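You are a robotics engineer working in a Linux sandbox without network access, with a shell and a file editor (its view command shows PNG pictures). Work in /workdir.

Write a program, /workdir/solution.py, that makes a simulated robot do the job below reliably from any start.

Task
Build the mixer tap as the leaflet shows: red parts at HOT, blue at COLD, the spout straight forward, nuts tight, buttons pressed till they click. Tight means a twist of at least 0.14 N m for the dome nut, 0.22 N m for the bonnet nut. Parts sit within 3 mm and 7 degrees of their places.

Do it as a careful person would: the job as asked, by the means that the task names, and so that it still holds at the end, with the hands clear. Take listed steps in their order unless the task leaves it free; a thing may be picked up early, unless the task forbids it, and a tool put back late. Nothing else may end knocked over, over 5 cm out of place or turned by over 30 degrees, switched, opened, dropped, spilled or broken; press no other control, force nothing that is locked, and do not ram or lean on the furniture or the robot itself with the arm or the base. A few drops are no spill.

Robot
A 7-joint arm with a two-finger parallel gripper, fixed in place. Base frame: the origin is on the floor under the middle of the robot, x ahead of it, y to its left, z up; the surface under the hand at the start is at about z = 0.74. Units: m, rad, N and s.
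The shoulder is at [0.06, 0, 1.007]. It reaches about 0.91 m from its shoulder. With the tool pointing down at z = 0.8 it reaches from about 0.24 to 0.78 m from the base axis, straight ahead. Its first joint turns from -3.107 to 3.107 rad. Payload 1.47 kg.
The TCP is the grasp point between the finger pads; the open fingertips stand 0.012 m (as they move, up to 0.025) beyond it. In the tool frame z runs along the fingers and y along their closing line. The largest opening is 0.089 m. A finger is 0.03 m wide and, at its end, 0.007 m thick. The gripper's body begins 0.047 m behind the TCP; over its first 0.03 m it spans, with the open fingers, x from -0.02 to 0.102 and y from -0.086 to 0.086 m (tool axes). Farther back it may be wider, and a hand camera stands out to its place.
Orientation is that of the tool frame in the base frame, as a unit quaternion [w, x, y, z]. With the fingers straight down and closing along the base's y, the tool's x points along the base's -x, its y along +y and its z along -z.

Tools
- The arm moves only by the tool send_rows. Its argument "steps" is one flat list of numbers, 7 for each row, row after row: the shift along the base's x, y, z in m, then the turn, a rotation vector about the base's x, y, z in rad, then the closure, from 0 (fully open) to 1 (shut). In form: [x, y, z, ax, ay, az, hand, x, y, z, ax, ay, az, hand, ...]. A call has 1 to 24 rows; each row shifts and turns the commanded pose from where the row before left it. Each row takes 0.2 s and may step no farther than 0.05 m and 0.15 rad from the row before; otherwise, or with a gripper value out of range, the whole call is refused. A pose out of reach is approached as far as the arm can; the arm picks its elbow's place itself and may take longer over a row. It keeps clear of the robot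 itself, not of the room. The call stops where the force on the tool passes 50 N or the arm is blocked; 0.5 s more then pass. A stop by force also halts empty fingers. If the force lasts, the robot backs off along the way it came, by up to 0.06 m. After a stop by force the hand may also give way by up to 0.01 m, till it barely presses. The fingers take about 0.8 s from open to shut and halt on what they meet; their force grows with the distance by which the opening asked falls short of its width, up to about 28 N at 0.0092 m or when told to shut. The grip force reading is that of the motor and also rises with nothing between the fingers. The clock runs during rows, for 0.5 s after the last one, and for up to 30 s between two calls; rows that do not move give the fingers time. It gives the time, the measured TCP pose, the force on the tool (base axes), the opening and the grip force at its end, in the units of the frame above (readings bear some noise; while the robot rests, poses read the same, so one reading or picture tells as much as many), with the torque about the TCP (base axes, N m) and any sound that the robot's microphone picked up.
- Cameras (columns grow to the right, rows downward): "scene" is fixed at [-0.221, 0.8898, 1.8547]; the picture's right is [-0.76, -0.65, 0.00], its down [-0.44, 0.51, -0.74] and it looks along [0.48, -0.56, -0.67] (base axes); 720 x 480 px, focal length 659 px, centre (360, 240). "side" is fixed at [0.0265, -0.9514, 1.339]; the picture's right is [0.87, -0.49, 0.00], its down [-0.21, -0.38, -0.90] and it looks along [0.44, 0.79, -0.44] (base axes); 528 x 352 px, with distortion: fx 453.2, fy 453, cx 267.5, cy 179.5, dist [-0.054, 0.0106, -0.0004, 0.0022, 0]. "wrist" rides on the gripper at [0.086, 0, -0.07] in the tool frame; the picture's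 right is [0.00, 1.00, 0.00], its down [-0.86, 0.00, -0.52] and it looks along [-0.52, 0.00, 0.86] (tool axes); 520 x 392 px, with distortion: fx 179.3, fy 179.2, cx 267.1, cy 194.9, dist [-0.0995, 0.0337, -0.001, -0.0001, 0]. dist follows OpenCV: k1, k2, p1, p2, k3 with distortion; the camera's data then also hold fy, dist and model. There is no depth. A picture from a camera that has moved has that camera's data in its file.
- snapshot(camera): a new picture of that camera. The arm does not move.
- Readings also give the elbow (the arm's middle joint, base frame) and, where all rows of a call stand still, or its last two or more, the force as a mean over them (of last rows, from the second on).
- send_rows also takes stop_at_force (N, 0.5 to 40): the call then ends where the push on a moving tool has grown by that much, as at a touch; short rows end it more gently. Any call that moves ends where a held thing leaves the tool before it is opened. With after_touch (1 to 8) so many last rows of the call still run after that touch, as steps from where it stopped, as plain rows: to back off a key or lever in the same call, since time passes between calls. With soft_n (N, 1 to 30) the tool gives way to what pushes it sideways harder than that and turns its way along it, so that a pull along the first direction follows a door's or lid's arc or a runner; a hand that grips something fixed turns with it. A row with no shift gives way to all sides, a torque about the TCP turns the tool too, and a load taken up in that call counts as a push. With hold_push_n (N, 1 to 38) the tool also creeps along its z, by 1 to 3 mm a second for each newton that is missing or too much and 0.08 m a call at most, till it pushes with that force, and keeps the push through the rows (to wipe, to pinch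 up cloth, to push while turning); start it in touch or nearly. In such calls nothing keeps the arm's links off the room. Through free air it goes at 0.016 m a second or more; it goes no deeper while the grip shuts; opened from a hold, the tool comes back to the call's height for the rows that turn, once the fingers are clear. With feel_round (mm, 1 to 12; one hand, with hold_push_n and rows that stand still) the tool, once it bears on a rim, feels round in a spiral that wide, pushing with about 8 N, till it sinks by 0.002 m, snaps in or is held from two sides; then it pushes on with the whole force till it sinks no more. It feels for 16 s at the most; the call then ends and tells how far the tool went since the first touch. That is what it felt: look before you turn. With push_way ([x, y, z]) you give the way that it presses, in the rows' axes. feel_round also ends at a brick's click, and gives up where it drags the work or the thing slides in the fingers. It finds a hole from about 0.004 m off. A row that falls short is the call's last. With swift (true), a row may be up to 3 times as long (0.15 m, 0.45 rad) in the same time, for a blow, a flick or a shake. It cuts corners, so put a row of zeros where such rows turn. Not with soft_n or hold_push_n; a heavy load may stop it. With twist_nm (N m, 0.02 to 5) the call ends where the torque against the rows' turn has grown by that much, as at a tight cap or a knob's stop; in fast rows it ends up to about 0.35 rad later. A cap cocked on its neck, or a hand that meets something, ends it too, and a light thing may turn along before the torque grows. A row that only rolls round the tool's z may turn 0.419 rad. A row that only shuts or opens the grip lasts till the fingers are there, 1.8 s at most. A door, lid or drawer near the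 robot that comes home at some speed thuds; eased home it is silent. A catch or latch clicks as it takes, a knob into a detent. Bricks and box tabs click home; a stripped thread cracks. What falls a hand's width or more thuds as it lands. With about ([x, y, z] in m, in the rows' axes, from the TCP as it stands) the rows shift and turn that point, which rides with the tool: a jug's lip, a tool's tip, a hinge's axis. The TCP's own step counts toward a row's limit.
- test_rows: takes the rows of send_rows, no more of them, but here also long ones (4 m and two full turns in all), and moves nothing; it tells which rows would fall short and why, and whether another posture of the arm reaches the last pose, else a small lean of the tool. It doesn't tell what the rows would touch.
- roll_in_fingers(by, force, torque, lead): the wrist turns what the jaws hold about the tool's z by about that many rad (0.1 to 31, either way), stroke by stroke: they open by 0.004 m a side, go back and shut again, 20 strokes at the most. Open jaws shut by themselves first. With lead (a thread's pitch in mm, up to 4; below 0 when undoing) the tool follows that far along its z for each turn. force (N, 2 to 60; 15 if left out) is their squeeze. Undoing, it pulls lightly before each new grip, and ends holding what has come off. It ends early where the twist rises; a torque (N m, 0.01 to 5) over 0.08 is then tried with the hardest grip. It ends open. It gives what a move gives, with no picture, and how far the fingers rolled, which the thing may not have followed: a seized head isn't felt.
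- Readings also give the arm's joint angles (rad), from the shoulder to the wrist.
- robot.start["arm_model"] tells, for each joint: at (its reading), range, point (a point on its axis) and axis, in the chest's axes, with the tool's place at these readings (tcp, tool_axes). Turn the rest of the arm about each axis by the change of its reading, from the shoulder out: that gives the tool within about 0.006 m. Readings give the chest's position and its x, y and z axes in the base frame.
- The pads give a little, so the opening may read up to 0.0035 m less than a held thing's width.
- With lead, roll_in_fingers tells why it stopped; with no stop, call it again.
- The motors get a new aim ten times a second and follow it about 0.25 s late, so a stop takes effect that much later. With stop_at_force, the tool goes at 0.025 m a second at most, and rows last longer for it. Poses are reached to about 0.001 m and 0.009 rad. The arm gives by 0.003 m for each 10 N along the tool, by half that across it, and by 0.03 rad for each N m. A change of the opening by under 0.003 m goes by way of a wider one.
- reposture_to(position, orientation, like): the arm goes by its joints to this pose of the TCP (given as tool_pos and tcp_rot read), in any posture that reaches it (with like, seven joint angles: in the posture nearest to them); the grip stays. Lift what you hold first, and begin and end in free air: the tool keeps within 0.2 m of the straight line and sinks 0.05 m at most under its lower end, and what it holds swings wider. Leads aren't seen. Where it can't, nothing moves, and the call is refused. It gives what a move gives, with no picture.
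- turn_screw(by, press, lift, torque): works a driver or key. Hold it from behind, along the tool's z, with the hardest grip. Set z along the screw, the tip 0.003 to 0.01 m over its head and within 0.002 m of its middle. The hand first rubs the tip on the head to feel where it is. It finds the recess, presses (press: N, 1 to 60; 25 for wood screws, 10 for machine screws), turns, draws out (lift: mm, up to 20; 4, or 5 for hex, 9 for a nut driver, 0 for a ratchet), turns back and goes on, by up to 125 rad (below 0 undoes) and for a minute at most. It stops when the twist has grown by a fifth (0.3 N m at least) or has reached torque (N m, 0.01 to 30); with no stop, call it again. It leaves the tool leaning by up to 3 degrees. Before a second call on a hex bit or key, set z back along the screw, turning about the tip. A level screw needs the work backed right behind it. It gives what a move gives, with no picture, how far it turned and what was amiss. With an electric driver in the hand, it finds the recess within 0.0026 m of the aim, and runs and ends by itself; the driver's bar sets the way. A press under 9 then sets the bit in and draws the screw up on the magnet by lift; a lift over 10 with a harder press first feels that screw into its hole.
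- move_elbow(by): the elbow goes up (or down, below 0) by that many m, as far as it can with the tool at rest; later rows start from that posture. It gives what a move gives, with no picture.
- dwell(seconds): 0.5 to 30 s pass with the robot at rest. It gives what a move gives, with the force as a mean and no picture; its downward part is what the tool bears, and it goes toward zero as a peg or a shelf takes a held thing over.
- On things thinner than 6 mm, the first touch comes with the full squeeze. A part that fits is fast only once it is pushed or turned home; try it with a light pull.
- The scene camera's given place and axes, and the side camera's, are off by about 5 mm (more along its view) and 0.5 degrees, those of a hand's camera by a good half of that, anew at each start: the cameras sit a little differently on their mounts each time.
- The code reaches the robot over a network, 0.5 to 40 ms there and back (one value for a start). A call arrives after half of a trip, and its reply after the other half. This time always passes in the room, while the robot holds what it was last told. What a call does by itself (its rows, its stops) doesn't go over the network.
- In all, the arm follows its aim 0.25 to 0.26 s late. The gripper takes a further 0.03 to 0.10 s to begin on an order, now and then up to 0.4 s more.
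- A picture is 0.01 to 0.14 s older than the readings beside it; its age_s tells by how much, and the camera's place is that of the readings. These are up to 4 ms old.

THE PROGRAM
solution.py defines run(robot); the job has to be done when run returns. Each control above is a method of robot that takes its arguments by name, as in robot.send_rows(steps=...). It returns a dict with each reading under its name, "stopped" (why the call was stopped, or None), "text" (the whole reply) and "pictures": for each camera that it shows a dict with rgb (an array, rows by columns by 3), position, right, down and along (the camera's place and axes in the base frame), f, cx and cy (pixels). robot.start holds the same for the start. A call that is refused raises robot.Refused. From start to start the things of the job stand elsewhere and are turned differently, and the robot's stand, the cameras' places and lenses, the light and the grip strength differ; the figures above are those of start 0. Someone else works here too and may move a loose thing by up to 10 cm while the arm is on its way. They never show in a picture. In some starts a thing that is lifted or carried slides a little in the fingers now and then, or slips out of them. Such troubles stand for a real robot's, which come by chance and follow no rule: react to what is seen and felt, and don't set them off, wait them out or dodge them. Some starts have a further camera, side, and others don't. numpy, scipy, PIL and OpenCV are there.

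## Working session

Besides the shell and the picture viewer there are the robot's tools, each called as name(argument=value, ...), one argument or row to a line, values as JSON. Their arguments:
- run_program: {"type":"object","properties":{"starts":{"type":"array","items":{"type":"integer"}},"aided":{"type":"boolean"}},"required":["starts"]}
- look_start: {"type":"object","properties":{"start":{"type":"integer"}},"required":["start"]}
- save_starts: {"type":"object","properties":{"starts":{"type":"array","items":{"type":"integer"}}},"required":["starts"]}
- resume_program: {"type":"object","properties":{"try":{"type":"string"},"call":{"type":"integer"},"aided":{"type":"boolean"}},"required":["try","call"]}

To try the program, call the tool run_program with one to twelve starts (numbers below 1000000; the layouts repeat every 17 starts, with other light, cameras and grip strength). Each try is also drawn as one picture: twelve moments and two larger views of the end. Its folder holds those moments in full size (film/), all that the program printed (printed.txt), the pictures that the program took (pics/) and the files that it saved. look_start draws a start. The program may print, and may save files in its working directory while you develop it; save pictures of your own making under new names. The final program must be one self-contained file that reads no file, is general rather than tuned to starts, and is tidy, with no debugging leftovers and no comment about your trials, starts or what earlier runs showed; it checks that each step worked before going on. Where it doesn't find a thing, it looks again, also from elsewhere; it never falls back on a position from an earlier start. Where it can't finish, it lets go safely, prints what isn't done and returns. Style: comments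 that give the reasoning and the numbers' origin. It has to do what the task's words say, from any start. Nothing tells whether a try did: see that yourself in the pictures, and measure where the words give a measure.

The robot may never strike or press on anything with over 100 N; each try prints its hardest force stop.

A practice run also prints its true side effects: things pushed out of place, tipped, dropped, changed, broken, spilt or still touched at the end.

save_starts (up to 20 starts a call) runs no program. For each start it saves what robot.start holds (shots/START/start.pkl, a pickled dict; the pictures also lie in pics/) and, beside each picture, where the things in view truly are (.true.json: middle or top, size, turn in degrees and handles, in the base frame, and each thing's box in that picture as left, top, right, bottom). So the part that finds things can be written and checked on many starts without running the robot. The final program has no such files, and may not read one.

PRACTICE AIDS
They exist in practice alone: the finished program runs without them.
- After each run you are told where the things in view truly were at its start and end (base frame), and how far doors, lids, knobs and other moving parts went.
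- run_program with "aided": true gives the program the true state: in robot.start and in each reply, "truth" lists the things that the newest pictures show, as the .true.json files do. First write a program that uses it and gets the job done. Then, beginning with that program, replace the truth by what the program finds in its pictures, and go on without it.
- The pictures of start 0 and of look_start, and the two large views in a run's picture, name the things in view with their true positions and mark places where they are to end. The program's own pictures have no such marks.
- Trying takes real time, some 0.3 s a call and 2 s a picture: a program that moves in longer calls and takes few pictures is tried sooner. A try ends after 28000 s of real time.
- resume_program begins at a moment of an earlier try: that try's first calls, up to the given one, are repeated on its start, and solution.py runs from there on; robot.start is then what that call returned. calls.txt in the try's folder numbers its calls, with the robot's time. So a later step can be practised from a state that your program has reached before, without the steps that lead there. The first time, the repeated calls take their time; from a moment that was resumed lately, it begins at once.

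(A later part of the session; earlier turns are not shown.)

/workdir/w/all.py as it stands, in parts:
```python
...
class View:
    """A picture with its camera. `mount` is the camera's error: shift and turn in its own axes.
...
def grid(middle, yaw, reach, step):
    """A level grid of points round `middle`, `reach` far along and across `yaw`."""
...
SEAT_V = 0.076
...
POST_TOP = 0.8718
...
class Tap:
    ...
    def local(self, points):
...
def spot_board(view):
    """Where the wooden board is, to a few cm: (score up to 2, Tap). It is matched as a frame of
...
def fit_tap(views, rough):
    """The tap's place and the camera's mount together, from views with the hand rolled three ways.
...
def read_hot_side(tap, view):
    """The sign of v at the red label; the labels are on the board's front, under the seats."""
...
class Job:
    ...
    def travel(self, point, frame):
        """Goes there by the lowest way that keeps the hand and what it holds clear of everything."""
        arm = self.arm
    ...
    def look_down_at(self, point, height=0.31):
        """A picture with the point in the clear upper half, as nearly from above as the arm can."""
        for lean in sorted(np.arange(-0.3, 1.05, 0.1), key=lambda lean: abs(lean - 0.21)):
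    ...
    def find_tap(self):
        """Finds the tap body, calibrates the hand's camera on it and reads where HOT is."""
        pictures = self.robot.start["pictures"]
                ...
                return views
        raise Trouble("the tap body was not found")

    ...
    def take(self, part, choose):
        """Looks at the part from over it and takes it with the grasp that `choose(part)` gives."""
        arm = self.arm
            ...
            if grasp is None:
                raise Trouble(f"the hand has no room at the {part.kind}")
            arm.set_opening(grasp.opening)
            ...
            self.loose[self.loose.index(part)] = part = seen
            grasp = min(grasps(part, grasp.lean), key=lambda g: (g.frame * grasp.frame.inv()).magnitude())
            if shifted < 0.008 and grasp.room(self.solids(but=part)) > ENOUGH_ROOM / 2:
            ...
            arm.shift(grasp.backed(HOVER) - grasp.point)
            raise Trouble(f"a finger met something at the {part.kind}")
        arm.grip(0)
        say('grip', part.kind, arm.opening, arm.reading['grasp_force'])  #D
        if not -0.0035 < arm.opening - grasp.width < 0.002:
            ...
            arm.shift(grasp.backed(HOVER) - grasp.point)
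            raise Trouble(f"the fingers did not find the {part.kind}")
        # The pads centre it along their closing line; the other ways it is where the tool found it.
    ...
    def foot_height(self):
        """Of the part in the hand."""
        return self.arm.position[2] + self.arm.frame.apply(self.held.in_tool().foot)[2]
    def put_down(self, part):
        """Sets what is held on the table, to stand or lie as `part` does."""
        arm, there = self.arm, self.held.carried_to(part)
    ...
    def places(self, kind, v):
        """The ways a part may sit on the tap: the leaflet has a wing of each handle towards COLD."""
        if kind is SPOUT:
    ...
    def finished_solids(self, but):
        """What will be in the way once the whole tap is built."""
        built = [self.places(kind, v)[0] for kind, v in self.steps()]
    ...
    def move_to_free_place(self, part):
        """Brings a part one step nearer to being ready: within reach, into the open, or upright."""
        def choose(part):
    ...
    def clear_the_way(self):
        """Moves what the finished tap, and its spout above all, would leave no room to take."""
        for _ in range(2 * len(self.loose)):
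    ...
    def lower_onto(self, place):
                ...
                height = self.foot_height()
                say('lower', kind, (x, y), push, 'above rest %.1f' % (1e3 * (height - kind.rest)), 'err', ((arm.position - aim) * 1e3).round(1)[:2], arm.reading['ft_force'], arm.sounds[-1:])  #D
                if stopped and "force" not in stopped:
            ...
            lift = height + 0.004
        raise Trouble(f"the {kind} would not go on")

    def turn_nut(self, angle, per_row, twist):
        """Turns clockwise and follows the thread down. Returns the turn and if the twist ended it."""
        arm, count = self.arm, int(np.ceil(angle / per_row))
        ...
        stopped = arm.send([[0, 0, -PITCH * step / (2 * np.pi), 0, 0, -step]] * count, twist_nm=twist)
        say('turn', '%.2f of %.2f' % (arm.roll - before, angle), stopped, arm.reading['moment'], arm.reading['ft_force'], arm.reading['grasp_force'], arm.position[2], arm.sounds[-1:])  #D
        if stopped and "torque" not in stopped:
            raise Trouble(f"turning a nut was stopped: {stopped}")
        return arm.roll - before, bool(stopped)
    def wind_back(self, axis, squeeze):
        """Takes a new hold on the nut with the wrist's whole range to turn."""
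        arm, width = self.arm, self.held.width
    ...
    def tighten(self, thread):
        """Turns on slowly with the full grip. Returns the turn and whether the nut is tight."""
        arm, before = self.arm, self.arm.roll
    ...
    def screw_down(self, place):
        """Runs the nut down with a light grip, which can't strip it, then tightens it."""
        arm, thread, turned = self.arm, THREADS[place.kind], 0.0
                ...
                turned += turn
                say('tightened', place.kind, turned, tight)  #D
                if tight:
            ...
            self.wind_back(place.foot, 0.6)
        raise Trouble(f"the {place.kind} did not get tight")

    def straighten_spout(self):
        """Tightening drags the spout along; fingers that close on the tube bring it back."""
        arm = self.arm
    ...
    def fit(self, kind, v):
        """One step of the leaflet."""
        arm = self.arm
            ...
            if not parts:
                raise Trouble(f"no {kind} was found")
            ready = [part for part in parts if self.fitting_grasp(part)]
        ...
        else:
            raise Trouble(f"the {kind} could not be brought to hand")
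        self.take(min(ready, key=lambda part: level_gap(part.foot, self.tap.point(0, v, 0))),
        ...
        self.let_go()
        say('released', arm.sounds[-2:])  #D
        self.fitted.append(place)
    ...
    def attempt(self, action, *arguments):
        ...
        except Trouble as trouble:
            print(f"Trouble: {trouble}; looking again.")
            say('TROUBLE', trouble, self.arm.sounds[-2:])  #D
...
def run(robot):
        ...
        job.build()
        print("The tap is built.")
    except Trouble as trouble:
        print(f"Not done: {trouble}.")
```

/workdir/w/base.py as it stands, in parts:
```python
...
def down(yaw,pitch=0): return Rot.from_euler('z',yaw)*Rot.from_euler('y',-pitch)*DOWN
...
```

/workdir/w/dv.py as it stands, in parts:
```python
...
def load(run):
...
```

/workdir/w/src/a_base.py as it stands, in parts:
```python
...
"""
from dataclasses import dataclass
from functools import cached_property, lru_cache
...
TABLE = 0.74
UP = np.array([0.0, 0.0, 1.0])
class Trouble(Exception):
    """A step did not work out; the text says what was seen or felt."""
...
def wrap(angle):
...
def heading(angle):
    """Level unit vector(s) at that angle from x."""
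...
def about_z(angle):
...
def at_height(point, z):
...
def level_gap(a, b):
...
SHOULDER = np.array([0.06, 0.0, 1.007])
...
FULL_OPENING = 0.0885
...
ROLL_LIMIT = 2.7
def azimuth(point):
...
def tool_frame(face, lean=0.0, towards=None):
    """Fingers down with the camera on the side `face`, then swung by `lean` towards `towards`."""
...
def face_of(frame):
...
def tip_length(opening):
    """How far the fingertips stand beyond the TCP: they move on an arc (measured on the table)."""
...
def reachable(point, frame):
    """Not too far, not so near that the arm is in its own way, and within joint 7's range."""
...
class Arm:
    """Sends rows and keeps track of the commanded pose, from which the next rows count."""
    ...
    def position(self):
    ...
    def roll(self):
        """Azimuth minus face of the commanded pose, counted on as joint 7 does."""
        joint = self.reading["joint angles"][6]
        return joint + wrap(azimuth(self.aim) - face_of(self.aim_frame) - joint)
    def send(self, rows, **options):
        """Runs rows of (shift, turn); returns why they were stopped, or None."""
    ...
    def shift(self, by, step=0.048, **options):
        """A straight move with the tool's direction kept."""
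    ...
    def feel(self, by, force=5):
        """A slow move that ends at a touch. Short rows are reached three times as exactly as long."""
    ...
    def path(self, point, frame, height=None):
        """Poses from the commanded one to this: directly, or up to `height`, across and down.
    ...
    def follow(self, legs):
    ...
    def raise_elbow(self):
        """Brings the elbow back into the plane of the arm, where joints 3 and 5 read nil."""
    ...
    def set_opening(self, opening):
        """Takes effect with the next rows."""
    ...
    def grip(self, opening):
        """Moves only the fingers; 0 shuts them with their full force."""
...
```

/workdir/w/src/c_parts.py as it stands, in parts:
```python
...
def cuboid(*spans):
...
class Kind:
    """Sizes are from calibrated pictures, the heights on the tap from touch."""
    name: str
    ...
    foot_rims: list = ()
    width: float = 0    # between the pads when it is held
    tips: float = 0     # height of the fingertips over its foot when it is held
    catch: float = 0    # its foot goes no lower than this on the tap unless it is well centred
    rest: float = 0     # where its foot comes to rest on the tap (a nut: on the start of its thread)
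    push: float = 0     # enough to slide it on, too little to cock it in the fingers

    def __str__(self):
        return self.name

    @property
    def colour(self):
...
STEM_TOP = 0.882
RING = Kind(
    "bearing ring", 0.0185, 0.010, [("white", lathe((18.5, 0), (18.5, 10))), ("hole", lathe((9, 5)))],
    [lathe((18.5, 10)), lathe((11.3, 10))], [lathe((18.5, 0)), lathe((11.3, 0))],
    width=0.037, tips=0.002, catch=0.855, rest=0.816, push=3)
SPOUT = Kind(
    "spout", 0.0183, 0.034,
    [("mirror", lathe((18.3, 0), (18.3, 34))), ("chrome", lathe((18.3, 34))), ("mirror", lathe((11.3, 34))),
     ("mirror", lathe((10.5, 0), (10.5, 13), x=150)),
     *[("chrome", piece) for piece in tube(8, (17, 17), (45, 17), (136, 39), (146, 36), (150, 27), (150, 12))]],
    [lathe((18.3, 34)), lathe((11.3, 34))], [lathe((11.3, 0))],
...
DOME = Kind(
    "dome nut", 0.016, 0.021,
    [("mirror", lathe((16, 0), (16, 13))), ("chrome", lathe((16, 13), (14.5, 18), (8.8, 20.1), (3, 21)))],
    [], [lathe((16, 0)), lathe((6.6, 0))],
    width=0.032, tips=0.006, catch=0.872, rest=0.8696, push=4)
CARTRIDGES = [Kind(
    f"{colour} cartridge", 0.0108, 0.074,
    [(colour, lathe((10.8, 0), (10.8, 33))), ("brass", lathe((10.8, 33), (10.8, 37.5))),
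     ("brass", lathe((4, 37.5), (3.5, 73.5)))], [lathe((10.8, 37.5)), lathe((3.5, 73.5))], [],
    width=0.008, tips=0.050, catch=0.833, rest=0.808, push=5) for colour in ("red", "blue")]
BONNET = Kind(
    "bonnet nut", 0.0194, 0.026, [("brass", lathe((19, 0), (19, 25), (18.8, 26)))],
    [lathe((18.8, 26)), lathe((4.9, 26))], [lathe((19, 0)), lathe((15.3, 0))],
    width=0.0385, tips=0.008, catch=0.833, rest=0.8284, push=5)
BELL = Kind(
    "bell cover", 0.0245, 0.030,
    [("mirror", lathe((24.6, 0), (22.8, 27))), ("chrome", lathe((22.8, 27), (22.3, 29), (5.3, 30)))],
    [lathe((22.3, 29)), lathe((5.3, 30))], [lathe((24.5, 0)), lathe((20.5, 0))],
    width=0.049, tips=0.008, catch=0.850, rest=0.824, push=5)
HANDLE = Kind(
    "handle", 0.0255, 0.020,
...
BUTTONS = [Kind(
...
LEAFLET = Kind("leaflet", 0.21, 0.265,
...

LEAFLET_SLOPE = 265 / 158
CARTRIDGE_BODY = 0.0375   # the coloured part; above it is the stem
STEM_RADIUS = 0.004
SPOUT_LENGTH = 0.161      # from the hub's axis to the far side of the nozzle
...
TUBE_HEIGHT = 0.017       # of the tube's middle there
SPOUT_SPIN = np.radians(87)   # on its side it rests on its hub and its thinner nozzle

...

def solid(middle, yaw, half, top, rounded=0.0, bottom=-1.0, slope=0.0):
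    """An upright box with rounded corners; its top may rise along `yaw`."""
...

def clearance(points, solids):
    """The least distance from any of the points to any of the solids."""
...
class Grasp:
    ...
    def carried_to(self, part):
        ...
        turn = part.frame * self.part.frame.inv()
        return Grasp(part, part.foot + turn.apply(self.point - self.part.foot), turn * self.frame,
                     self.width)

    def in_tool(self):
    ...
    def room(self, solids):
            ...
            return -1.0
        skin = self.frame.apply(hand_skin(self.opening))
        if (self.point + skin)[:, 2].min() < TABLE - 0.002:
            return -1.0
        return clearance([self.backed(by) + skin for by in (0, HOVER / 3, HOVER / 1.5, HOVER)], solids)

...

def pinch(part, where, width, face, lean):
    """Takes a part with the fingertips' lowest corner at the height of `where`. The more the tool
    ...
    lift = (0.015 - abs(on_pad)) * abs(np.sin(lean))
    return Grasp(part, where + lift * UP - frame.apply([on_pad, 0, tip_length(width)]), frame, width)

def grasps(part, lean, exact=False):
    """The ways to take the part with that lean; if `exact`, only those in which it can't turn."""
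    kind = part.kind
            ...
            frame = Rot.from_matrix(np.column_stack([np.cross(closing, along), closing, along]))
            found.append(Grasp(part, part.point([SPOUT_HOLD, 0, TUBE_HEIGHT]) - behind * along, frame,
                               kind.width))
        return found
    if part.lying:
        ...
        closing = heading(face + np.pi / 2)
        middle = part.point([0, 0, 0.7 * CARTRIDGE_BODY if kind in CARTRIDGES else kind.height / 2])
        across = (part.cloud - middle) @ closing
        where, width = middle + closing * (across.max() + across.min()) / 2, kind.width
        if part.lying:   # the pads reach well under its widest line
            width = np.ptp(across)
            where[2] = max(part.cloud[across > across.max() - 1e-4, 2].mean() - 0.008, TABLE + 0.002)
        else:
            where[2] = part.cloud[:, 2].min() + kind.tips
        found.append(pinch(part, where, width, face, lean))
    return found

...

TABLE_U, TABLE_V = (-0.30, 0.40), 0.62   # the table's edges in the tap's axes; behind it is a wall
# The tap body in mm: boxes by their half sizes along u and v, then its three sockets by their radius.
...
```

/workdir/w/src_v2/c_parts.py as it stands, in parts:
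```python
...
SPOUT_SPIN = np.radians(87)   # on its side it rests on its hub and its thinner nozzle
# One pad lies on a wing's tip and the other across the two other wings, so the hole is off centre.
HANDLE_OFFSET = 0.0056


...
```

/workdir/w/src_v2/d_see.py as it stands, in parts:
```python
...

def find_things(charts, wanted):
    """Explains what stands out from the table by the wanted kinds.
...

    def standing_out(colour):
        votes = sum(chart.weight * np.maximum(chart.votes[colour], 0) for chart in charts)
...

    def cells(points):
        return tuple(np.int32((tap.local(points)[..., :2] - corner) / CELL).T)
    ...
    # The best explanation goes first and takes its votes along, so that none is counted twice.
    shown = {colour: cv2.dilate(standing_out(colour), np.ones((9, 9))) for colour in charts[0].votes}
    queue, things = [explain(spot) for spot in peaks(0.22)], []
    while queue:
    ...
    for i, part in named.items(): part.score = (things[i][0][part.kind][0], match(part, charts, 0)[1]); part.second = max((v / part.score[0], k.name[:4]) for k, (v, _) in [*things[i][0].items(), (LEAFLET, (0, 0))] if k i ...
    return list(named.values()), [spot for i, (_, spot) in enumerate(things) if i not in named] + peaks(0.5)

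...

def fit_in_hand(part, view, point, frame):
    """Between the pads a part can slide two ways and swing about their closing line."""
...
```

```bash
cd /workdir/w && python3 - <<'E'
def sub(f,a,b,n=1):
    s=open(f).read(); assert s.count(a)>=1,(f,a); open(f,'w').write(s.replace(a,b,n))
C='src/c_parts.py'
sub(C,'''        middle = part.point([0, 0, 0.7 * CARTRIDGE_BODY if kind in CARTRIDGES else kind.height / 2])
        across = (part.cloud - middle) @ closing
        where, width = middle + closing * (across.max() + across.min()) / 2, kind.width
        if part.lying:   # the pads reach well under its widest line
            width = np.ptp(across)
            where[2] = max(part.cloud[across > across.max() - 1e-4, 2].mean() - 0.008, TABLE + 0.002)
        else:
            where[2] = part.cloud[:, 2].min() + kind.tips
        found.append(pinch(part, where, width, face, lean))
''','''        where = part.point([0, 0, 0.7 * CARTRIDGE_BODY if kind in CARTRIDGES else kind.height / 2])
        across = part.cloud @ closing
        if part.lying:   # the pads reach well under its widest line
            where[2] = max(part.cloud[across > across.max() - 1e-4, 2].mean() - 0.008, TABLE + 0.002)
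        else:
            where[2] = part.cloud[:, 2].min() + kind.tips
            if kind is HANDLE:
                where += HANDLE_OFFSET * np.sin(3 * (face - part.yaw)) * closing
        found.append(pinch(part, where, np.ptp(across) if part.lying or kind is HANDLE else kind.width,
                           face, lean))
''')
sub(C,'''SPOUT_SPIN = np''','''# One pad lies on a wing's tip and the other across the two other wings, so the hole is off centre.
HANDLE_OFFSET = 0.0055
SPOUT_SPIN = np''')
D='src/d_see.py'
sub(D,'''def find_things(charts, wanted):''','''def standing_out(charts, colour):
    """The mean over the charts of the votes in favour of a colour."""
    votes = sum(chart.weight * np.maximum(chart.votes[colour], 0) for chart in charts)
    return votes / (sum(chart.weight for chart in charts) + 0.05)


def spots(charts, least):
    """Places where something not yet covered stands out from the table by at least that much."""
    blurred = cv2.GaussianBlur(standing_out(charts, "any"), (0, 0), 3.5)
    cells = np.argwhere((blurred > least) & (blurred == cv2.dilate(blurred, np.ones((11, 11)))))
    return [charts[0].tap.point(*(charts[0].corner + cell * CELL), 0) for cell in cells]


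def find_things(charts, wanted):''')
s=open(D).read()
i=s.index('    def standing_out(colour):'); j=s.index('    def cells(points):')
s=s[:i]+s[j:]
s=s.replace('cv2.dilate(standing_out(colour), ','cv2.dilate(standing_out(charts, colour), ').replace('in peaks(0.22)','in spots(charts, 0.22)').replace('+ peaks(0.5)','+ spots(charts, 0.5)')
open(D,'w').write(s)
E
cat > src/e_job.py <<'E'
# ---------------------------------------------------------------------------------------------
# The job
# ---------------------------------------------------------------------------------------------

@dataclass(frozen=True)
class Thread:
    turn: float    # from resting on the thread to tight
    tight: float   # the twist that the task asks for
    twist: float   # the twist aimed at: half as much again, yet under where the fingers slip
    seat: float    # height of the nut's foot when it is tight


PITCH = 0.0015
THREADS = {DOME: Thread(37.0, 0.14, 0.25, 0.861), BONNET: Thread(19.0, 0.22, 0.33, 0.824)}
# Nothing loose is taller than a cartridge, so above this the hand is safe from what was moved.
OVER_LOOSE_PARTS = TABLE + 0.074
TRAVEL_ROOM = 0.015
SLIDE_ROOM = 0.025   # a part may have slid down the pads by nearly this much
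# Along u and v; from these places each part of the table is seen steeply at least twice.
SURVEY_STOPS = [(-0.13, 0.36), (-0.13, 0.12), (-0.13, -0.12), (-0.13, -0.36), (0.15, -0.42), (0.12, -0.24),
                (0.08, 0), (0.12, 0.24), (0.15, 0.42)]
TRIES = 8


class Job:
    def __init__(self, robot):
        self.robot, self.arm = robot, Arm(robot)
        self.mount = np.zeros(6)
        self.tap, self.leaflet, self.hot_side = None, None, 1
        self.fixed = []    # solids of the tap and the wall
        self.strays = []   # solids of what stands out from the table but is nothing known
        self.loose = []    # things on the table
        self.fitted = []   # parts on the tap
        self.held = None   # the Grasp in force
        self.doubts = set()

    # ----- moving -----

    def solids(self, but=None):
        things = [self.leaflet, *self.loose, *self.fitted]
        return self.fixed + self.strays + [s for thing in things if thing is not but for s in thing.solids]

    def go(self, point, frame):
        """Goes there by the lowest way that keeps the hand and what it holds clear of everything."""
        arm = self.arm
        opening = self.held.width if self.held else max(arm.opening, FULL_OPENING * (1 - arm.closure))
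        skin = hand_skin(round(opening, 3))
        if self.held:
            skin = np.vstack([skin, self.held.in_tool().skin()])
        solids = self.solids() + [solid(point, 0, (2, 2), OVER_LOOSE_PARTS)]
        lowest = max(arm.aim[2], point[2])
        for height in (None, *np.arange(lowest, max(lowest, 1.05) + 0.01, 0.015)):
            legs = arm.path(point, frame, height)
            if all(clearance(p + f.apply(skin), solids) >= TRAVEL_ROOM for p, f in legs[1]):
                return arm.follow(legs)
        raise Trouble("there is no free way for the hand")

    def travel(self, point, frame):
        """The elbow drifts aside as the hand rolls, until joint 1 would come to its end. So the
        empty hand first goes high over the tap, if need be, where the elbow can be put right."""
        if not self.held and abs(self.arm.reading["joint angles"][2]) > 1.0:
            high = self.tap.point(-0.05, 0, 1.05)
            self.go(high, tool_frame(azimuth(high)))
            say('elbow', self.arm.reading['joint angles'])  #D
            self.arm.raise_elbow()
            say('  ->', self.arm.reading['joint angles'], self.arm.position - high)  #D
        self.go(point, frame)

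    # ----- looking -----

    def view_of(self, picture):
        arm = self.arm
        return View(picture, self.mount, [] if self.held else [
            arm.position + arm.frame.apply(list(product(*box))) for box in finger_boxes(arm.opening)])

    def look(self):
        return self.view_of(self.robot.snapshot(camera="wrist")["pictures"]["wrist"])

    def look_down_at(self, point, height=0.31):
        """A picture with the point in the clear upper half, as nearly from above as the arm can."""
        for lean in sorted(np.arange(-0.3, 1.05, 0.1), key=lambda lean: abs(lean - 0.21)):
            frame = tool_frame(azimuth(point), lean)
            eye = at_height(point, TABLE + height) - height * np.tan(lean - 0.2) * heading(azimuth(point))
            place = eye - frame.apply([0.086, 0, -0.07])
            if reachable(place, frame) and clearance(
                    place + frame.apply(hand_skin(FULL_OPENING)), self.solids()) > TRAVEL_ROOM:
                self.arm.set_opening(FULL_OPENING)
                self.travel(place, frame)
                return self.look()
        return None

    def find_tap(self):
        """Finds the tap body, calibrates the hand's camera on it and reads where HOT is."""
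        pictures = self.robot.start["pictures"]
        guesses = [spot_board(View(pictures["scene"])), spot_board(self.view_of(pictures["wrist"]))]
        for _ in range(3):
            rough = max(guesses, key=lambda guess: guess[0])[1]
            side = np.sign(self.arm.roll)
            # First from the front, for the labels; then from close above with the hand rolled.
            self.arm.follow(self.arm.path(rough.point(-0.12, 0, 0.98),
                                          tool_frame(azimuth(rough.middle) - side * 2.6)))
            views = [self.look()]
            for roll in (-1.5, 0, 1.5):
                self.arm.follow(self.arm.path(rough.point(0, 0, 0.92), tool_frame(rough.yaw + side * roll)))
                views.append(self.look())
            guesses = [spot_board(view) for view in views[1:]]
            tap, mount, share = fit_tap(views, max(guesses, key=lambda guess: guess[0])[1])
            say('tap', tap, mount * 1e3, share, read_hot_side(tap, views[0]))  #D
            if share > 0.7:   # a true fit has 0.85 or more
                self.tap, self.mount, self.fixed = tap, mount, tap_solids(tap)
                self.hot_side = read_hot_side(tap, views[0])
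                self.leaflet = standing(LEAFLET, tap.point(0.1, 0, TABLE), tap.yaw)   # as near as it may be
                return views
        raise Trouble("the tap body was not found")

    def chart(self, view):
        chart = Chart(view, self.tap)
        chart.cover(tap_clouds(self.tap) + [points for part in self.fitted for _, points in part.pieces()], 2)
        return chart

    def cover_leaflet(self, chart):
        chart.cover([np.vstack([self.leaflet.cloud, self.leaflet.point(LEAFLET_STAND)])], 3)

    def survey(self, views=()):
        """Finds everything on the table; if a part is missing, it looks again from other places."""
        wanted = [kind for kind, _ in self.steps()[len(self.fitted):]] + [BLOCK]
        views = list(views)
        for scale, height in ((1, 0.31), (1.35, 0.27), (0.65, 0.27)):
            for u, v in SURVEY_STOPS[::1 if self.tap.local(self.arm.aim)[1] > 0 else -1]:
                if view := self.look_down_at(self.tap.point(scale * u, scale * v, TABLE), height):
                    views.append(view)
            charts = [self.chart(view) for view in views]
            self.leaflet = find_leaflet(charts, self.tap) or self.leaflet
            for chart in charts:
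                self.cover_leaflet(chart)
            self.loose, strays = find_things(charts, wanted)
            self.strays = [stray_solid(spot) for spot in strays]
            self.told(strays)  #D
            if sum(thing.kind is not BLOCK for thing in self.loose) == len(wanted) - 1:
                return

    def doubt(self, text):
        """A doubt that comes again after a fresh start is put down to the camera."""
        if text not in self.doubts:
            self.doubts.add(text)
            raise Trouble(text)

    def look_closely(self, part):
        """From just over a part: its exact place, and the solids of anything new round it."""
        view = self.look()
        chart = self.chart(view)
        self.cover_leaflet(chart)
        chart.cover([points for other in self.loose if other is not part for _, points in other.pieces()], 4)
        _, share, found = match(part, [chart], 0.03)
        say('close', part.kind, 'lying' * int(part.lying), 'share %.2f' % share, (1e3 * (found.foot - part.foot)).round(1))  #D
        if share < 0.05 or level_gap(found.foot, part.foot) > 0.012:   # bare table gives -1
            raise Trouble(f"the {part.kind} is not where it was")
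        found, share = which_way_up(found, view)
        say('   fit %.2f' % share, (1e3 * (found.foot - part.foot)).round(1), found.axis.round(1), self.off(found))  #D
        if share < 0.4:   # true fits have 0.5 or more
            self.doubt(f"the {part.kind} does not look as it should")
        chart.cover([points for _, points in found.pieces()], 4)
        return found, [stray_solid(spot) for spot in spots([chart], 0.5)]

    def look_in_hand(self):
        """Small slides between the pads are lost in the picture's error; fitting feels those out."""
        arm = self.arm
        part = self.held.in_tool().moved(arm.position, arm.frame)
        seen, share = fit_in_hand(part, self.look(), arm.position + arm.frame.apply(0.02 * UP), arm.frame)
        slide = arm.frame.inv().apply(seen.foot - part.foot)
        say('in hand', part.kind, (1e3 * slide).round(1), '%.2f' % share, self.off(part))  #D
        if share > 0.4 and (abs(slide[0]) > 0.004 or slide[2] > 0.005):
            self.doubt(f"the {part.kind} has slid in the fingers")

    # ----- taking and putting down -----

    def take(self, part, choose):
        """Looks at the part from over it and takes it with the grasp that `choose(part)` gives."""
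        arm, grasp = self.arm, choose(part)
        for _ in range(3):
            if grasp is None:
                raise Trouble(f"the hand has no room at the {part.kind}")
            arm.set_opening(grasp.opening)
            self.travel(grasp.backed(HOVER), grasp.frame)
            seen, strays = self.look_closely(part)
            self.loose[self.loose.index(part)] = seen
            if seen.axis @ part.axis < 0:   # it is the other way up, which calls for another plan
                return False
            part = seen
            grasp = min(grasps(part, grasp.tilt, grasp.exact), key=lambda g: (g.frame * grasp.frame.inv()).magnitude())
            if grasp.room(self.solids(but=part)) > ENOUGH_ROOM / 4:
                break
            grasp = choose(part)
        else:
            raise Trouble(f"no hold on the {part.kind} stayed free")
        if grasp.room(strays) < 0:
            self.doubt(f"something new is beside the {part.kind}")
        # Down to just over the part, then feeling the way: it may have been moved since the look.
        arm.follow(arm.path(grasp.backed(part.cloud[:, 2].max() - grasp.point[2] + 0.036), grasp.frame))
        arm.feel(grasp.point - arm.aim)
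        if np.linalg.norm(arm.position - grasp.point) > 0.004:
            arm.shift(grasp.backed(HOVER) - grasp.point)
            raise Trouble(f"a finger met something at the {part.kind}")
        arm.grip(0)
        say('grip', part.kind, arm.opening, arm.reading['grasp_force'], ((arm.position - grasp.point) * 1e3).round(1))  #D
        if abs(arm.opening - grasp.width) > 0.0045:
            arm.grip(grasp.opening)
            arm.shift(grasp.backed(HOVER) - grasp.point)
            raise Trouble(f"the fingers did not find the {part.kind}")
        # The pads centre it along their closing line; the other ways it is where the tool found it.
        closing = grasp.frame.apply([0, 1, 0])
        error = arm.position - grasp.point
        self.held = replace(grasp, point=grasp.point + error - closing * (closing @ error))
        self.loose.remove(part)
        if abs(grasp.tilt) > 0.1:
            arm.shift(0.025 * UP)
            arm.shift(grasp.backed(HOVER / 2) - grasp.point)
        return True

    def let_go(self):
        self.arm.grip(self.held.opening)
        self.held = None

    def foot_height(self):
        """Of the part in the hand."""
        return self.arm.position[2] + self.arm.frame.apply(self.held.in_tool().foot)[2]

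    def put_down(self, part):
        """Sets what is held on the table, to stand or lie as `part` does."""
        arm, there = self.arm, self.held.carried_to(part)
        self.travel(there.point + SLIDE_ROOM * UP, there.frame)
        arm.feel(-(SLIDE_ROOM + 0.008) * UP, 3)
        say('put', part.kind, 'above %.1f' % (1e3 * (arm.position - there.point)[2]), self.tap.local(part.foot).round(3), part.axis.round(1))  #D
        self.let_go()
        self.loose.append(settled(part))
        arm.shift(0.002 * UP + there.backed(HOVER) - there.point)

    # ----- getting a part ready -----

    def places(self, kind, v):
        """The ways a part may sit on the tap: the leaflet has a wing of each handle towards COLD."""
        if kind is SPOUT:
            yaws = [np.pi]
        elif kind is HANDLE:
            yaws = np.radians([0, 120, 240]) - self.hot_side * np.pi / 2
        else:
            yaws = np.radians(np.arange(0, 360, 10))
        return [standing(kind, self.tap.point(0, v, kind.rest), self.tap.yaw + yaw) for yaw in yaws]

    def finished_solids(self, but):
        """What will be in the way once the whole tap is built."""
        built = [self.places(kind, v)[0] for kind, v in self.steps()]
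        return self.solids(but) + [s for part in built for s in part.solids]

    def free_place(self, grasp, frame):
        """The nearest place to put the part, turned as `frame`, so that the next hold is easy."""
        part, solids = grasp.part, self.finished_solids(but=grasp.part)
        places = grid(self.tap.point(-0.06, 0, TABLE), self.tap.yaw, (0.17, 0.5), 0.035).reshape(-1, 3)
        for place in sorted(places, key=lambda place: level_gap(place, part.foot)):
            if level_gap(place, SHOULDER) > 0.66 or clearance(place + 0.005 * UP, solids) < 0.05:
                continue
            for turn in sorted(np.radians(np.arange(-180, 180, 20)), key=abs):
                there = resting(part.kind, place, about_z(turn + azimuth(place) - azimuth(part.foot)) * frame)
                # After a turn the fingers may stand out under a small part; it then drops a few mm.
                there = there.moved(max(0.0, TABLE - grasp.carried_to(there).lowest()) * UP, Rot.identity())
                u, v, _ = self.tap.local(there.skin()).T
                if (u.min() > TABLE_U[0] + 0.04 and abs(v).max() < TABLE_V - 0.06
                        and there.cloud[:, 2].min() < TABLE + 0.012 and clearance(there.skin(), solids) > 0.025
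                        and grasp.carried_to(there).room(solids) > AMPLE_ROOM):
                    later = next_grasp(settled(there), solids)
                    if later and later.room(solids) > AMPLE_ROOM:
                        return there
        return None

    def move_to_free_place(self, part):
        """Brings a part one step nearer to being ready: within reach, into the open, or upright."""
        def choose(part):
            solids = self.solids(but=part)
            return (not part.upright and next_grasp(part, solids)) or any_grasp(part, solids)

        if not choose(part):   # a neighbour may have to make way first
            for other in self.loose:
                if other.kind is not BLOCK and other is not part and choose(other) and any_grasp(
                        part, [s for s in self.solids(but=part) if s not in other.solids]):
                    part = other
                    break
        say('== move', part.kind, self.tap.local(part.foot).round(3), part.axis.round(1))  #D
        if self.take(part, choose):
            grasp = self.held
            for frame in (grasp.righted(), grasp.part.frame):
                if frame and (there := self.free_place(grasp, frame)):
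                    return self.put_down(there)
            self.put_down(grasp.part)

    def clear_the_way(self):
        """Moves what the finished tap, and its spout above all, would leave no room to take."""
        for _ in range(len(self.loose)):
            waiting = [part for part in self.loose if part.kind not in (RING, SPOUT, BLOCK)
                       and abs(self.tap.local(part.foot)[1]) < 0.2 and not any(
                g.room(self.finished_solids(but=part)) > 2 * ENOUGH_ROOM for g in grasps(part, 0.0, True))]
            if not waiting:
                return
            self.move_to_free_place(waiting[0])

    def fetch(self, kind, v):
        """Ends with such a part in the hand, upright and held from straight above."""
        for _ in range(8):
            parts = sorted((part for part in self.loose if part.kind is kind),
                           key=lambda part: level_gap(part.foot, self.tap.point(0, v, 0)))
            if not parts:
                raise Trouble(f"no {kind} was found")
            ready = [part for part in parts if part.upright and next_grasp(part, self.solids(but=part))]
            if not ready:
                self.move_to_free_place(parts[0])
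            elif self.take(ready[0], lambda part: next_grasp(part, self.solids(but=part))):
                return
        raise Trouble(f"the {kind} could not be brought to hand")

    # ----- fitting -----

    def lower_onto(self, place):
        """Lowers the held part onto the tap, trying round if it catches on top.

        Returns whether it came to rest at the right height; if not, it is well on but binds.
        """
        arm, kind = self.arm, place.kind
        clear = max(kind.catch, STEM_TOP if kind in (BONNET, BELL) else POST_TOP if kind in (RING, SPOUT) else 0)
        there = self.held.carried_to(place)
        self.travel(there.point + (clear + SLIDE_ROOM - kind.rest) * UP, there.frame)
        self.look_in_hand()
        arm.feel((0.006 - SLIDE_ROOM) * UP, kind.push)
        # It is least sure how the part sits along the pads, so that way is tried first.
        for x, y in [(0, 0), (0, 0), (1.2, 0), (-1.2, 0), (0, 1), (0, -1), (2.4, 0), (-2.4, 0), (1.5, 1.2),
                     (-1.5, -1.2), (1.5, -1.2), (-1.5, 1.2), (3.6, 0), (-3.6, 0)]:
            aim = there.point + there.frame.apply([0.001 * x, 0.001 * y, 0])
            arm.shift(at_height(aim - arm.position, 0))
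            for push in (kind.push, 1.5 * kind.push, 2 * kind.push):
                touched = arm.feel((kind.rest - 0.005 - self.foot_height()) * UP, push)
                height = self.foot_height()
                say('lower', kind, (x, y), push, 'above rest %.1f' % (1e3 * (height - kind.rest)), 'err', ((arm.position - aim) * 1e3).round(1)[:2], arm.reading['ft_force'], arm.heard)  #D
                if height < kind.rest + 0.002:
                    return touched
                if height > kind.catch - 0.002:
                    break
            else:
                return False
            arm.shift(0.004 * UP)
        raise Trouble(f"the {kind} would not go on")

    def press_home(self, place):
        """Presses on a part's top with the fingertips. Returns by how much it then sits too high."""
        arm, kind = self.arm, place.kind
        # The fingers pass on both sides of the post or the stem.
        gap = 0.028 if kind in (RING, SPOUT) else 0.014 if kind in (BONNET, BELL, HANDLE) else 0.002
        seated = place.point(kind.height * UP) + tip_length(gap) * UP
        start = max(kind.catch + kind.height, POST_TOP) + 0.035
        arm.shift((start - arm.aim[2]) * UP)
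        arm.set_opening(gap)
        arm.shift(at_height(seated - arm.aim, 0), 0.01)
        arm.grip(gap)
        arm.feel(seated - 0.005 * UP - arm.position, 2 * kind.push)
        excess = arm.position[2] - seated[2]
        say('pressed', kind, '%.1f' % (1e3 * excess), arm.heard)  #D
        arm.shift((start - arm.aim[2]) * UP)
        return excess

    def take_again(self, grasp, excess=0.0):
        """Takes hold of a part on the tap that sits too high by `excess`."""
        arm = self.arm
        arm.grip(grasp.opening)
        arm.shift(at_height(grasp.point - arm.aim, 0), 0.01)
        arm.feel(grasp.point + excess * UP - arm.position)
        arm.grip(0)
        self.held = grasp

    def turn_nut(self, angle, per_row, twist):
        """Turns clockwise and follows the thread down. Returns the turn and if the twist ended it."""
        arm, count = self.arm, int(np.ceil(angle / per_row))
        before, step = arm.roll, angle / count
        stopped = arm.send([[0, 0, -PITCH * step / (2 * np.pi), 0, 0, -step]] * count, twist_nm=twist)
        say('turn', '%.2f of %.2f' % (arm.roll - before, angle), bool(stopped), arm.reading['moment'], arm.reading['ft_force'], arm.reading['grasp_force'], arm.position[2], arm.heard)  #D
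        if stopped and "torque" not in stopped:
            raise Trouble(f"turning a nut was stopped: {stopped}")
        return arm.roll - before, bool(stopped)

    def wind_back(self, axis, squeeze):
        """Takes a new hold on the nut with the wrist's whole range to turn."""
        arm, width = self.arm, self.held.width
        arm.grip(width + 0.008)
        count = int(np.ceil((arm.roll + ROLL_LIMIT) / 0.41))
        if count > 0:
            arm.send([[0, 0, 0, 0, 0, (arm.roll + ROLL_LIMIT) / count]] * count)
        arm.follow(arm.path(at_height(axis, arm.aim[2]), tool_frame(face_of(arm.aim_frame))))
        arm.grip(width - 0.0092 * squeeze if squeeze < 1 else 0)

    def tighten(self, thread):
        """Turns on slowly with the full grip. Returns the turn and whether the nut is tight."""
        arm, before = self.arm, self.arm.roll
        if not self.turn_nut(1.5, 0.1, 0.6 * thread.twist)[1]:
            return arm.roll - before, False
        # A stop tells only by how much the twist grew, so the last bit is read step by step.
        twists = [0.0, 0.0]
        while len(twists) < 30 and min(twists[-2:]) < thread.twist:
            arm.send([[0, 0, 0, 0, 0, -0.03 if twists[-1] < thread.twist else -0.005]])
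            twists.append(arm.reading["moment"][2])
        say('twists', twists[2:], arm.reading['ft_force'], arm.heard)  #D
        # Weak fingers slip before the twist aimed at; what they then hold must still be enough.
        return arm.roll - before, np.mean(twists[-2:]) > 1.3 * thread.tight

    def screw_down(self, place):
        """Runs the nut down with a light grip, which can't strip it, then tightens it."""
        arm, thread, turned = self.arm, THREADS[place.kind], 0.0
        arm.shift(-0.0005 * UP)
        while turned < thread.turn + 25:
            turn, met = self.turn_nut(ROLL_LIMIT - arm.roll, 0.41, 0.12)
            turned += turn
            if met or turned > thread.turn + 7:
                self.wind_back(place.foot, 1)
                turn, tight = self.tighten(thread)
                turned += turn
                say('tightened', place.kind, turned, tight)  #D
                if tight:
                    return turned
            self.wind_back(place.foot, 0.6)
        raise Trouble(f"the {place.kind} did not get tight")

    def fit(self, kind, v):
        """One step of the leaflet."""
        arm = self.arm
        say('== fit', kind, v)  #D
        self.fetch(kind, v)
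        solids = self.solids()
        choices = [self.held.carried_to(place) for place in self.places(kind, v)]
        if kind in THREADS:   # with the wrist wound back, ready to turn
            grasp = min((g for g in choices if reachable(g.point, g.frame)),
                        key=lambda g: wrap(azimuth(g.point) - face_of(g.frame)))
        else:
            grasp = best_grasp(choices, solids) or max(choices, key=lambda g: g.room(solids))
        place, arm.heard = grasp.part, ""

        def clicked():
            return kind not in BUTTONS or arm.heard.rfind("snap") > arm.heard.rfind("pop")

        if not (self.lower_onto(place) and clicked()):
            self.let_go()
            excess = self.press_home(place)
            if excess < -0.003:
                raise Trouble(f"the {kind} is not in its place")
            if excess > 0.0025 or not clicked():
                self.take_again(grasp, excess)
                raise Trouble(f"the {kind} sticks")
            if kind in THREADS:
                self.take_again(grasp)
        if kind in THREADS:
            self.screw_down(place)
            place = standing(kind, at_height(place.foot, THREADS[kind].seat))
        if self.held:
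            self.let_go()
        self.fitted.append(place)
        arm.shift((0.955 - arm.aim[2]) * UP)
        say('released', arm.heard)  #D

    def straighten_spout(self):
        """Tightening drags the spout along; fingers that close on the tube bring it back."""
        arm = self.arm
        arm.set_opening(0.07)
        self.travel(self.tap.point(-0.11, 0, 0.92), tool_frame(self.tap.yaw))
        touched = arm.feel((0.872 - arm.aim[2]) * UP)
        if not touched:
            arm.grip(SPOUT.width - 0.003)
        found = abs(arm.opening - SPOUT.width) < 0.002
        say('straighten', arm.opening, arm.reading['ft_force'])  #D
        arm.grip(0.035 if found else 0.07)
        arm.shift((0.955 - arm.aim[2]) * UP)
        if not found:
            raise Trouble("the spout is not where it should be")

    def steps(self):
        hot, cold = self.hot_side * SEAT_V, -self.hot_side * SEAT_V
        pairs = (CARTRIDGES, [BONNET] * 2, [BELL] * 2, [HANDLE] * 2, BUTTONS)
        return [(RING, 0), (SPOUT, 0), (DOME, 0)] + [step for pair in pairs for step in zip(pair, (hot, cold))]

    # ----- the whole job -----

    def empty_hand(self):
        """Puts down what is still held."""
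        arm = self.arm
        if self.held and arm.opening > self.held.width - 0.005:
            arm.feel(max(0.0, STEM_TOP + 0.01 - self.foot_height()) * UP, 25)
            self.put_down(self.free_place(self.held, self.held.part.frame) or self.held.part)
        self.held = None

    def insist(self, action, *arguments):
        """After each trouble it frees the hand and looks how things lie now, then tries again."""
        self.doubts.clear()
        for attempt in range(TRIES):
            try:
                if attempt:
                    self.empty_hand()
                    self.survey()
                return action(*arguments)
            except (Trouble, self.robot.Refused) as trouble:
                print(f"Trouble: {trouble}")
                say('TROUBLE', trouble, self.arm.heard)  #D
                last = trouble
        raise Trouble(str(last))

    def build(self):
        self.insist(self.survey, self.find_tap())
        self.insist(self.clear_the_way)
        for kind, v in self.steps():
            self.insist(self.fit, kind, v)
            if kind is DOME:
                self.insist(self.straighten_spout)
        self.insist(self.straighten_spout)   # the hand has since worked close by it


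def run(robot):
    job = Job(robot)
    try:
        job.build()
        print("The tap is built.")
    except Trouble as trouble:
        print(f"Not done: {trouble}.")


E
python3 - <<'E'
def sub(f,a,b,n=1):
    s=open(f).read(); assert s.count(a)>=1,(f,a); open(f,'w').write(s.replace(a,b,n))
C='/workdir/w/src/c_parts.py'; D='/workdir/w/src/d_see.py'
sub('/workdir/w/src/a_base.py','import dataclass','import dataclass, replace')
sub(C,'LEAFLET_SLOPE = 265 / 158\n','LEAFLET_SLOPE = 265 / 158\nLEAFLET_STAND = cuboid([193], (-210, 210), [0])\n')
sub(C,'''def solid(middle''','''def settled(part):
    """The part once it has tipped the rest of the way onto its foot, or dropped onto the table."""
    frame = Rot.align_vectors([UP], [part.axis])[0] * part.frame if part.upright else part.frame
    return resting(part.kind, part.point(part.kind.height / 2 * UP), frame)


def solid(middle''')
sub(C,'''def clearance(points''','''def stray_solid(spot):
    """Room for an unknown thing as large as most of the parts."""
    return solid(spot, 0, (0, 0), TABLE + 0.03, rounded=0.015)


def clearance(points''')
sub(C,'''    width: float

    @property
    def opening(self):
        return self.width + 0.014

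    @property
    def lean(self):
        return np.arccos(np.clip(-self.frame.apply(UP)[2], -1, 1))
''','''    width: float
    lean: float = 0.0
    exact: bool = False

    @property
    def opening(self):
        return self.width + 0.014
''')
sub(C,'''        return Grasp(part, part.foot + turn.apply(self.point - self.part.foot), turn * self.frame,
                     self.width)
''','''        return replace(self, part=part, point=part.foot + turn.apply(self.point - self.part.foot),
                       frame=turn * self.frame)

    def righted(self):
        """How the part is turned once the tool has swung back, if that helps to stand it up."""
        part, along = self.part, self.frame.apply(UP)
        if part.lying and along @ part.axis < -0.4:
            # The spout tips onto its foot from 40 degrees; a finger would be under it at the end.
            angle = np.pi / 2 - (0.35 if part.kind is SPOUT else 0)
            return Rot.from_rotvec(angle * np.cross(part.axis, UP)) * part.frame
        if part.axis[2] < -0.5 and self.lean > 0.8:
            return Rot.from_rotvec(-np.pi / 2 * self.frame.apply([0, 1, 0])) * part.frame
        return None

    def lowest(self):
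        return self.point[2] + self.frame.apply(hand_skin(self.opening))[:, 2].min()
''')
sub(C,'''        skin = self.frame.apply(hand_skin(self.opening))
        if (self.point + skin)[:, 2].min() < TABLE - 0.002:
            return -1.0
''','''        if self.lowest() < TABLE - 0.002:
            return -1.0
        skin = self.frame.apply(hand_skin(self.opening))
''')
sub(C,'''def pinch(part, where, width, face, lean):''','''def pinch(part, where, width, face, lean, exact):''')
sub(C,'''tip_length(width)]), frame, width)''','''tip_length(width)]), frame, width,
                 lean, exact)''')
sub(C,'''            found.append(Grasp(part, part.point([SPOUT_HOLD, 0, TUBE_HEIGHT]) - behind * along, frame,
                               kind.width))
        return found''','''            # With the camera on the nozzle's side, joint 7 could not bring the spout to its place.
            if not exact or frame.apply([1, 0, 0]) @ tube < 0:
                found.append(Grasp(part, part.point([SPOUT_HOLD, 0, TUBE_HEIGHT]) - behind * along, frame,
                                   kind.width, lean, exact))
        return found''')
sub(C,'''                           face, lean))''','''                           face, lean, exact))''')
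sub(C,'''"""The ways to take the part with that lean; if `exact`, only those in which it can't turn."""''','''"""The ways to take the part with that lean; if `exact`, only those that serve to fit it."""''')
sub(C,'''TABLE_U, TABLE_V =''','''def next_grasp(part, solids):
    """From straight above if the part stands; else leaning far, so that a swing back rights it."""
    if part.upright:
        return best_grasp(grasps(part, 0.0, True), solids)
    found = [g for lean in ((0.5, 0.45) if part.kind is SPOUT else (1.1, 1.0)) for g in grasps(part, lean)]
    return best_grasp([g for g in found if g.righted()], solids)


def any_grasp(part, solids):
    """Just to move the part: leaning as little as gives room, or as reaches it."""
    found = [grasp for lean in (0.0, 0.3, -0.3, 0.45, 0.6, 0.7, 0.8, 0.9, 1.0)
             if (grasp := best_grasp(grasps(part, lean), solids))]
    return max(found, key=lambda g: min(g.room(solids), AMPLE_ROOM) - 0.005 * abs(g.lean), default=None)


TABLE_U, TABLE_V =''')
sub(D,'''def fit_in_hand(''','''def which_way_up(part, view):
    return fit_on_table(part, view)


def fit_in_hand(''')
s=open('/workdir/w/src/e_job.py').read().replace('grasp.tilt','grasp.lean'); open('/workdir/w/src/e_job.py','w').write(s)
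E
cat > dev_tail.py <<'E'

# ---- development only ----
import pickle, time, traceback
np.set_printoptions(suppress=True, linewidth=200, precision=4, legacy='1.25')
LOG = []
def say(*a):
    print('[%d]' % len(LOG), *a, file=open('dbg.txt', 'a'))
class Proxy:
    def __init__(s, r): s.r = r; s.start = r.start; s.Refused = r.Refused; s.truth = r.start.get('truth'); s.last = r.start; s.all = []
    def __getattr__(s, name):
        def call(**k):
            r = getattr(s.r, name)(**k)
            who = [f.name for f in traceback.extract_stack()[-4:-1]]
            LOG.append(((name, {a: b for a, b in k.items() if a != 'steps'}, who), r))
            if 'pictures' in r and r['pictures']: s.truth = r.get('truth'); s.all = [t for t in s.all if not any(u['name'] == t['name'] and level_gap(u['centre'], t['centre']) < .004 for u in s.truth)] + (s.truth or [])
            if 'tool_pos' in r: s.last = r
            t = r['text']
            if 'heard' in t or 'out of reach' in t or (r.get('stopped') and not k.keys() & {'stop_at_force', 'twist_nm'}):
                say('  NOTE', who, [l[:90] for l in t.split('\n') if l.startswith(('heard', 'stopped')) or 'reach' in l])
            return r
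        return call
WORD = {RING: 'bear', SPOUT: 'spout', DOME: 'dome', BONNET: 'bonn', BELL: 'bell', HANDLE: 'handle', BLOCK: 'block', **dict.fromkeys(CARTRIDGES, 'cartr'), **dict.fromkeys(BUTTONS, 'butt')}
def off(self, part, truth=None):
    T = [t for t in (truth or self.robot.truth or []) if WORD[part.kind] in t['name']]
    if not T: return ''
    def e(t):
        c = np.array(t['centre']); m = part.point([.0712, 0, .0235] if part.kind is SPOUT else [0, 0, part.kind.height / 2])
        if part.kind is HANDLE and not part.lying: c = c - .0056 * heading(np.radians(t['yaw']))
        return c - m
    t = min(T, key=lambda t: np.linalg.norm(e(t)))
    return 'TRUE %s tilt %s' % ((1e3 * (self.arm.frame.inv().apply(e(t)) if truth is None else e(t))).round(1), t['tilt'])
def told(self, strays):
    o = []
    for p in self.loose:
        s = off(self, p, self.robot.all) if self.robot.all else ''
        bad = s and (np.abs(np.array(s[6:s.index(']')].split(), float)).max() > (5 if p.kind is not BLOCK else 12) or float(s.split()[-1]) > 10)
        if bad or not p.upright: o.append((str(p.kind), self.tap.local(p.foot).round(3), p.axis.round(1), s))
    say('survey', len(self.loose), 'strays', [self.tap.local(x)[:2].round(3) for x in strays], o); self.robot.all = []
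Job.off = off; Job.told = told
_run = run
def run(robot):
    t0 = time.time(); p = Proxy(robot)
    try: _run(p)
    except Exception: say(traceback.format_exc()); raise
    finally:
        say('END time', p.last['time'], 'wall', time.time() - t0); pickle.dump(LOG, open('log.pkl', 'wb'))
E
bash mk.sh dev
```

```text
1696 ../solution.py
```

```bash
cd /workdir/w && ls ../shots/3 ../shots/3/pics; python3 - <<'E'
import json,glob
T=json.load(open(glob.glob('/workdir/shots/3/pics/*scene.true.json')[0]))
T=T if isinstance(T,list) else T.get('things',T)
for t in T: print({k:v for k,v in t.items() if k!='box'})
E
```

```text
../shots/3:
pics
start.pkl

../shots/3/pics:
000_scene.json
000_scene.png
000_scene.true.json
000_side.json
000_side.png
000_side.true.json
000_wrist.json
000_wrist.png
000_wrist.true.json
{'name': 'bearing ring', 'centre': [0.37, -0.19, 0.745], 'size': [0.037, 0.037, 0.01], 'yaw': 114.0, 'tilt': 0, 'foot_top_z': [0.74, 0.75]}
{'name': 'swing spout', 'centre': [0.517, -0.325, 0.763], 'size': [0.037, 0.179, 0.047], 'yaw': 64.0, 'tilt': 0, 'foot_top_z': [0.74, 0.787]}
{'name': 'valve cartridge', 'centre': [0.805, 0.368, 0.777], 'size': [0.022, 0.022, 0.074], 'yaw': -59.0, 'tilt': 0, 'foot_top_z': [0.74, 0.814]}
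{'name': 'bell cover', 'centre': [0.496, 0.289, 0.755], 'size': [0.049, 0.049, 0.03], 'yaw': 178.0, 'tilt': 0, 'foot_top_z': [0.74, 0.77]}
{'name': 'three-wing handle', 'centre': [0.431, -0.029, 0.75], 'size': [0.043, 0.049, 0.02], 'yaw': -100.0, 'tilt': 0, 'foot_top_z': [0.74, 0.76]}
{'name': 'valve cartridge', 'centre': [0.354, 0.256, 0.777], 'size': [0.022, 0.022, 0.074], 'yaw': 94.0, 'tilt': 0, 'foot_top_z': [0.74, 0.814]}
{'name': 'bell cover', 'centre': [0.679, -0.225, 0.755], 'size': [0.049, 0.049, 0.03], 'yaw': -53.0, 'tilt': 0, 'foot_top_z': [0.74, 0.77]}
{'name': 'three-wing handle', 'centre': [0.66, -0.037, 0.75], 'size': [0.043, 0.049, 0.02], 'yaw': 110.0, 'tilt': 0, 'foot_top_z': [0.74, 0.76]}
{'name': 'dome nut', 'centre': [0.315, 0.082, 0.75], 'size': [0.032, 0.032, 0.021], 'yaw': 31.0, 'tilt': 0, 'foot_top_z': [0.74, 0.761]}
{'name': 'bonnet nut', 'centre': [0.415, 0.313, 0.753], 'size': [0.039, 0.039, 0.026], 'yaw': -105.0, 'tilt': 0, 'foot_top_z': [0.74, 0.766]}
{'name': 'index button', 'centre': [0.472, 0.364, 0.746], 'size': [0.018, 0.018, 0.012], 'yaw': -162.0, 'tilt': 0, 'foot_top_z': [0.74, 0.752]}
{'name': 'bonnet nut', 'centre': [0.489, -0.122, 0.753], 'size': [0.039, 0.039, 0.026], 'yaw': -125.0, 'tilt': 0, 'foot_top_z': [0.74, 0.766]}
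{'name': 'index button', 'centre': [0.489, 0.46, 0.746], 'size': [0.018, 0.018, 0.012], 'yaw': -133.0, 'tilt': 0, 'foot_top_z': [0.74, 0.752]}
```

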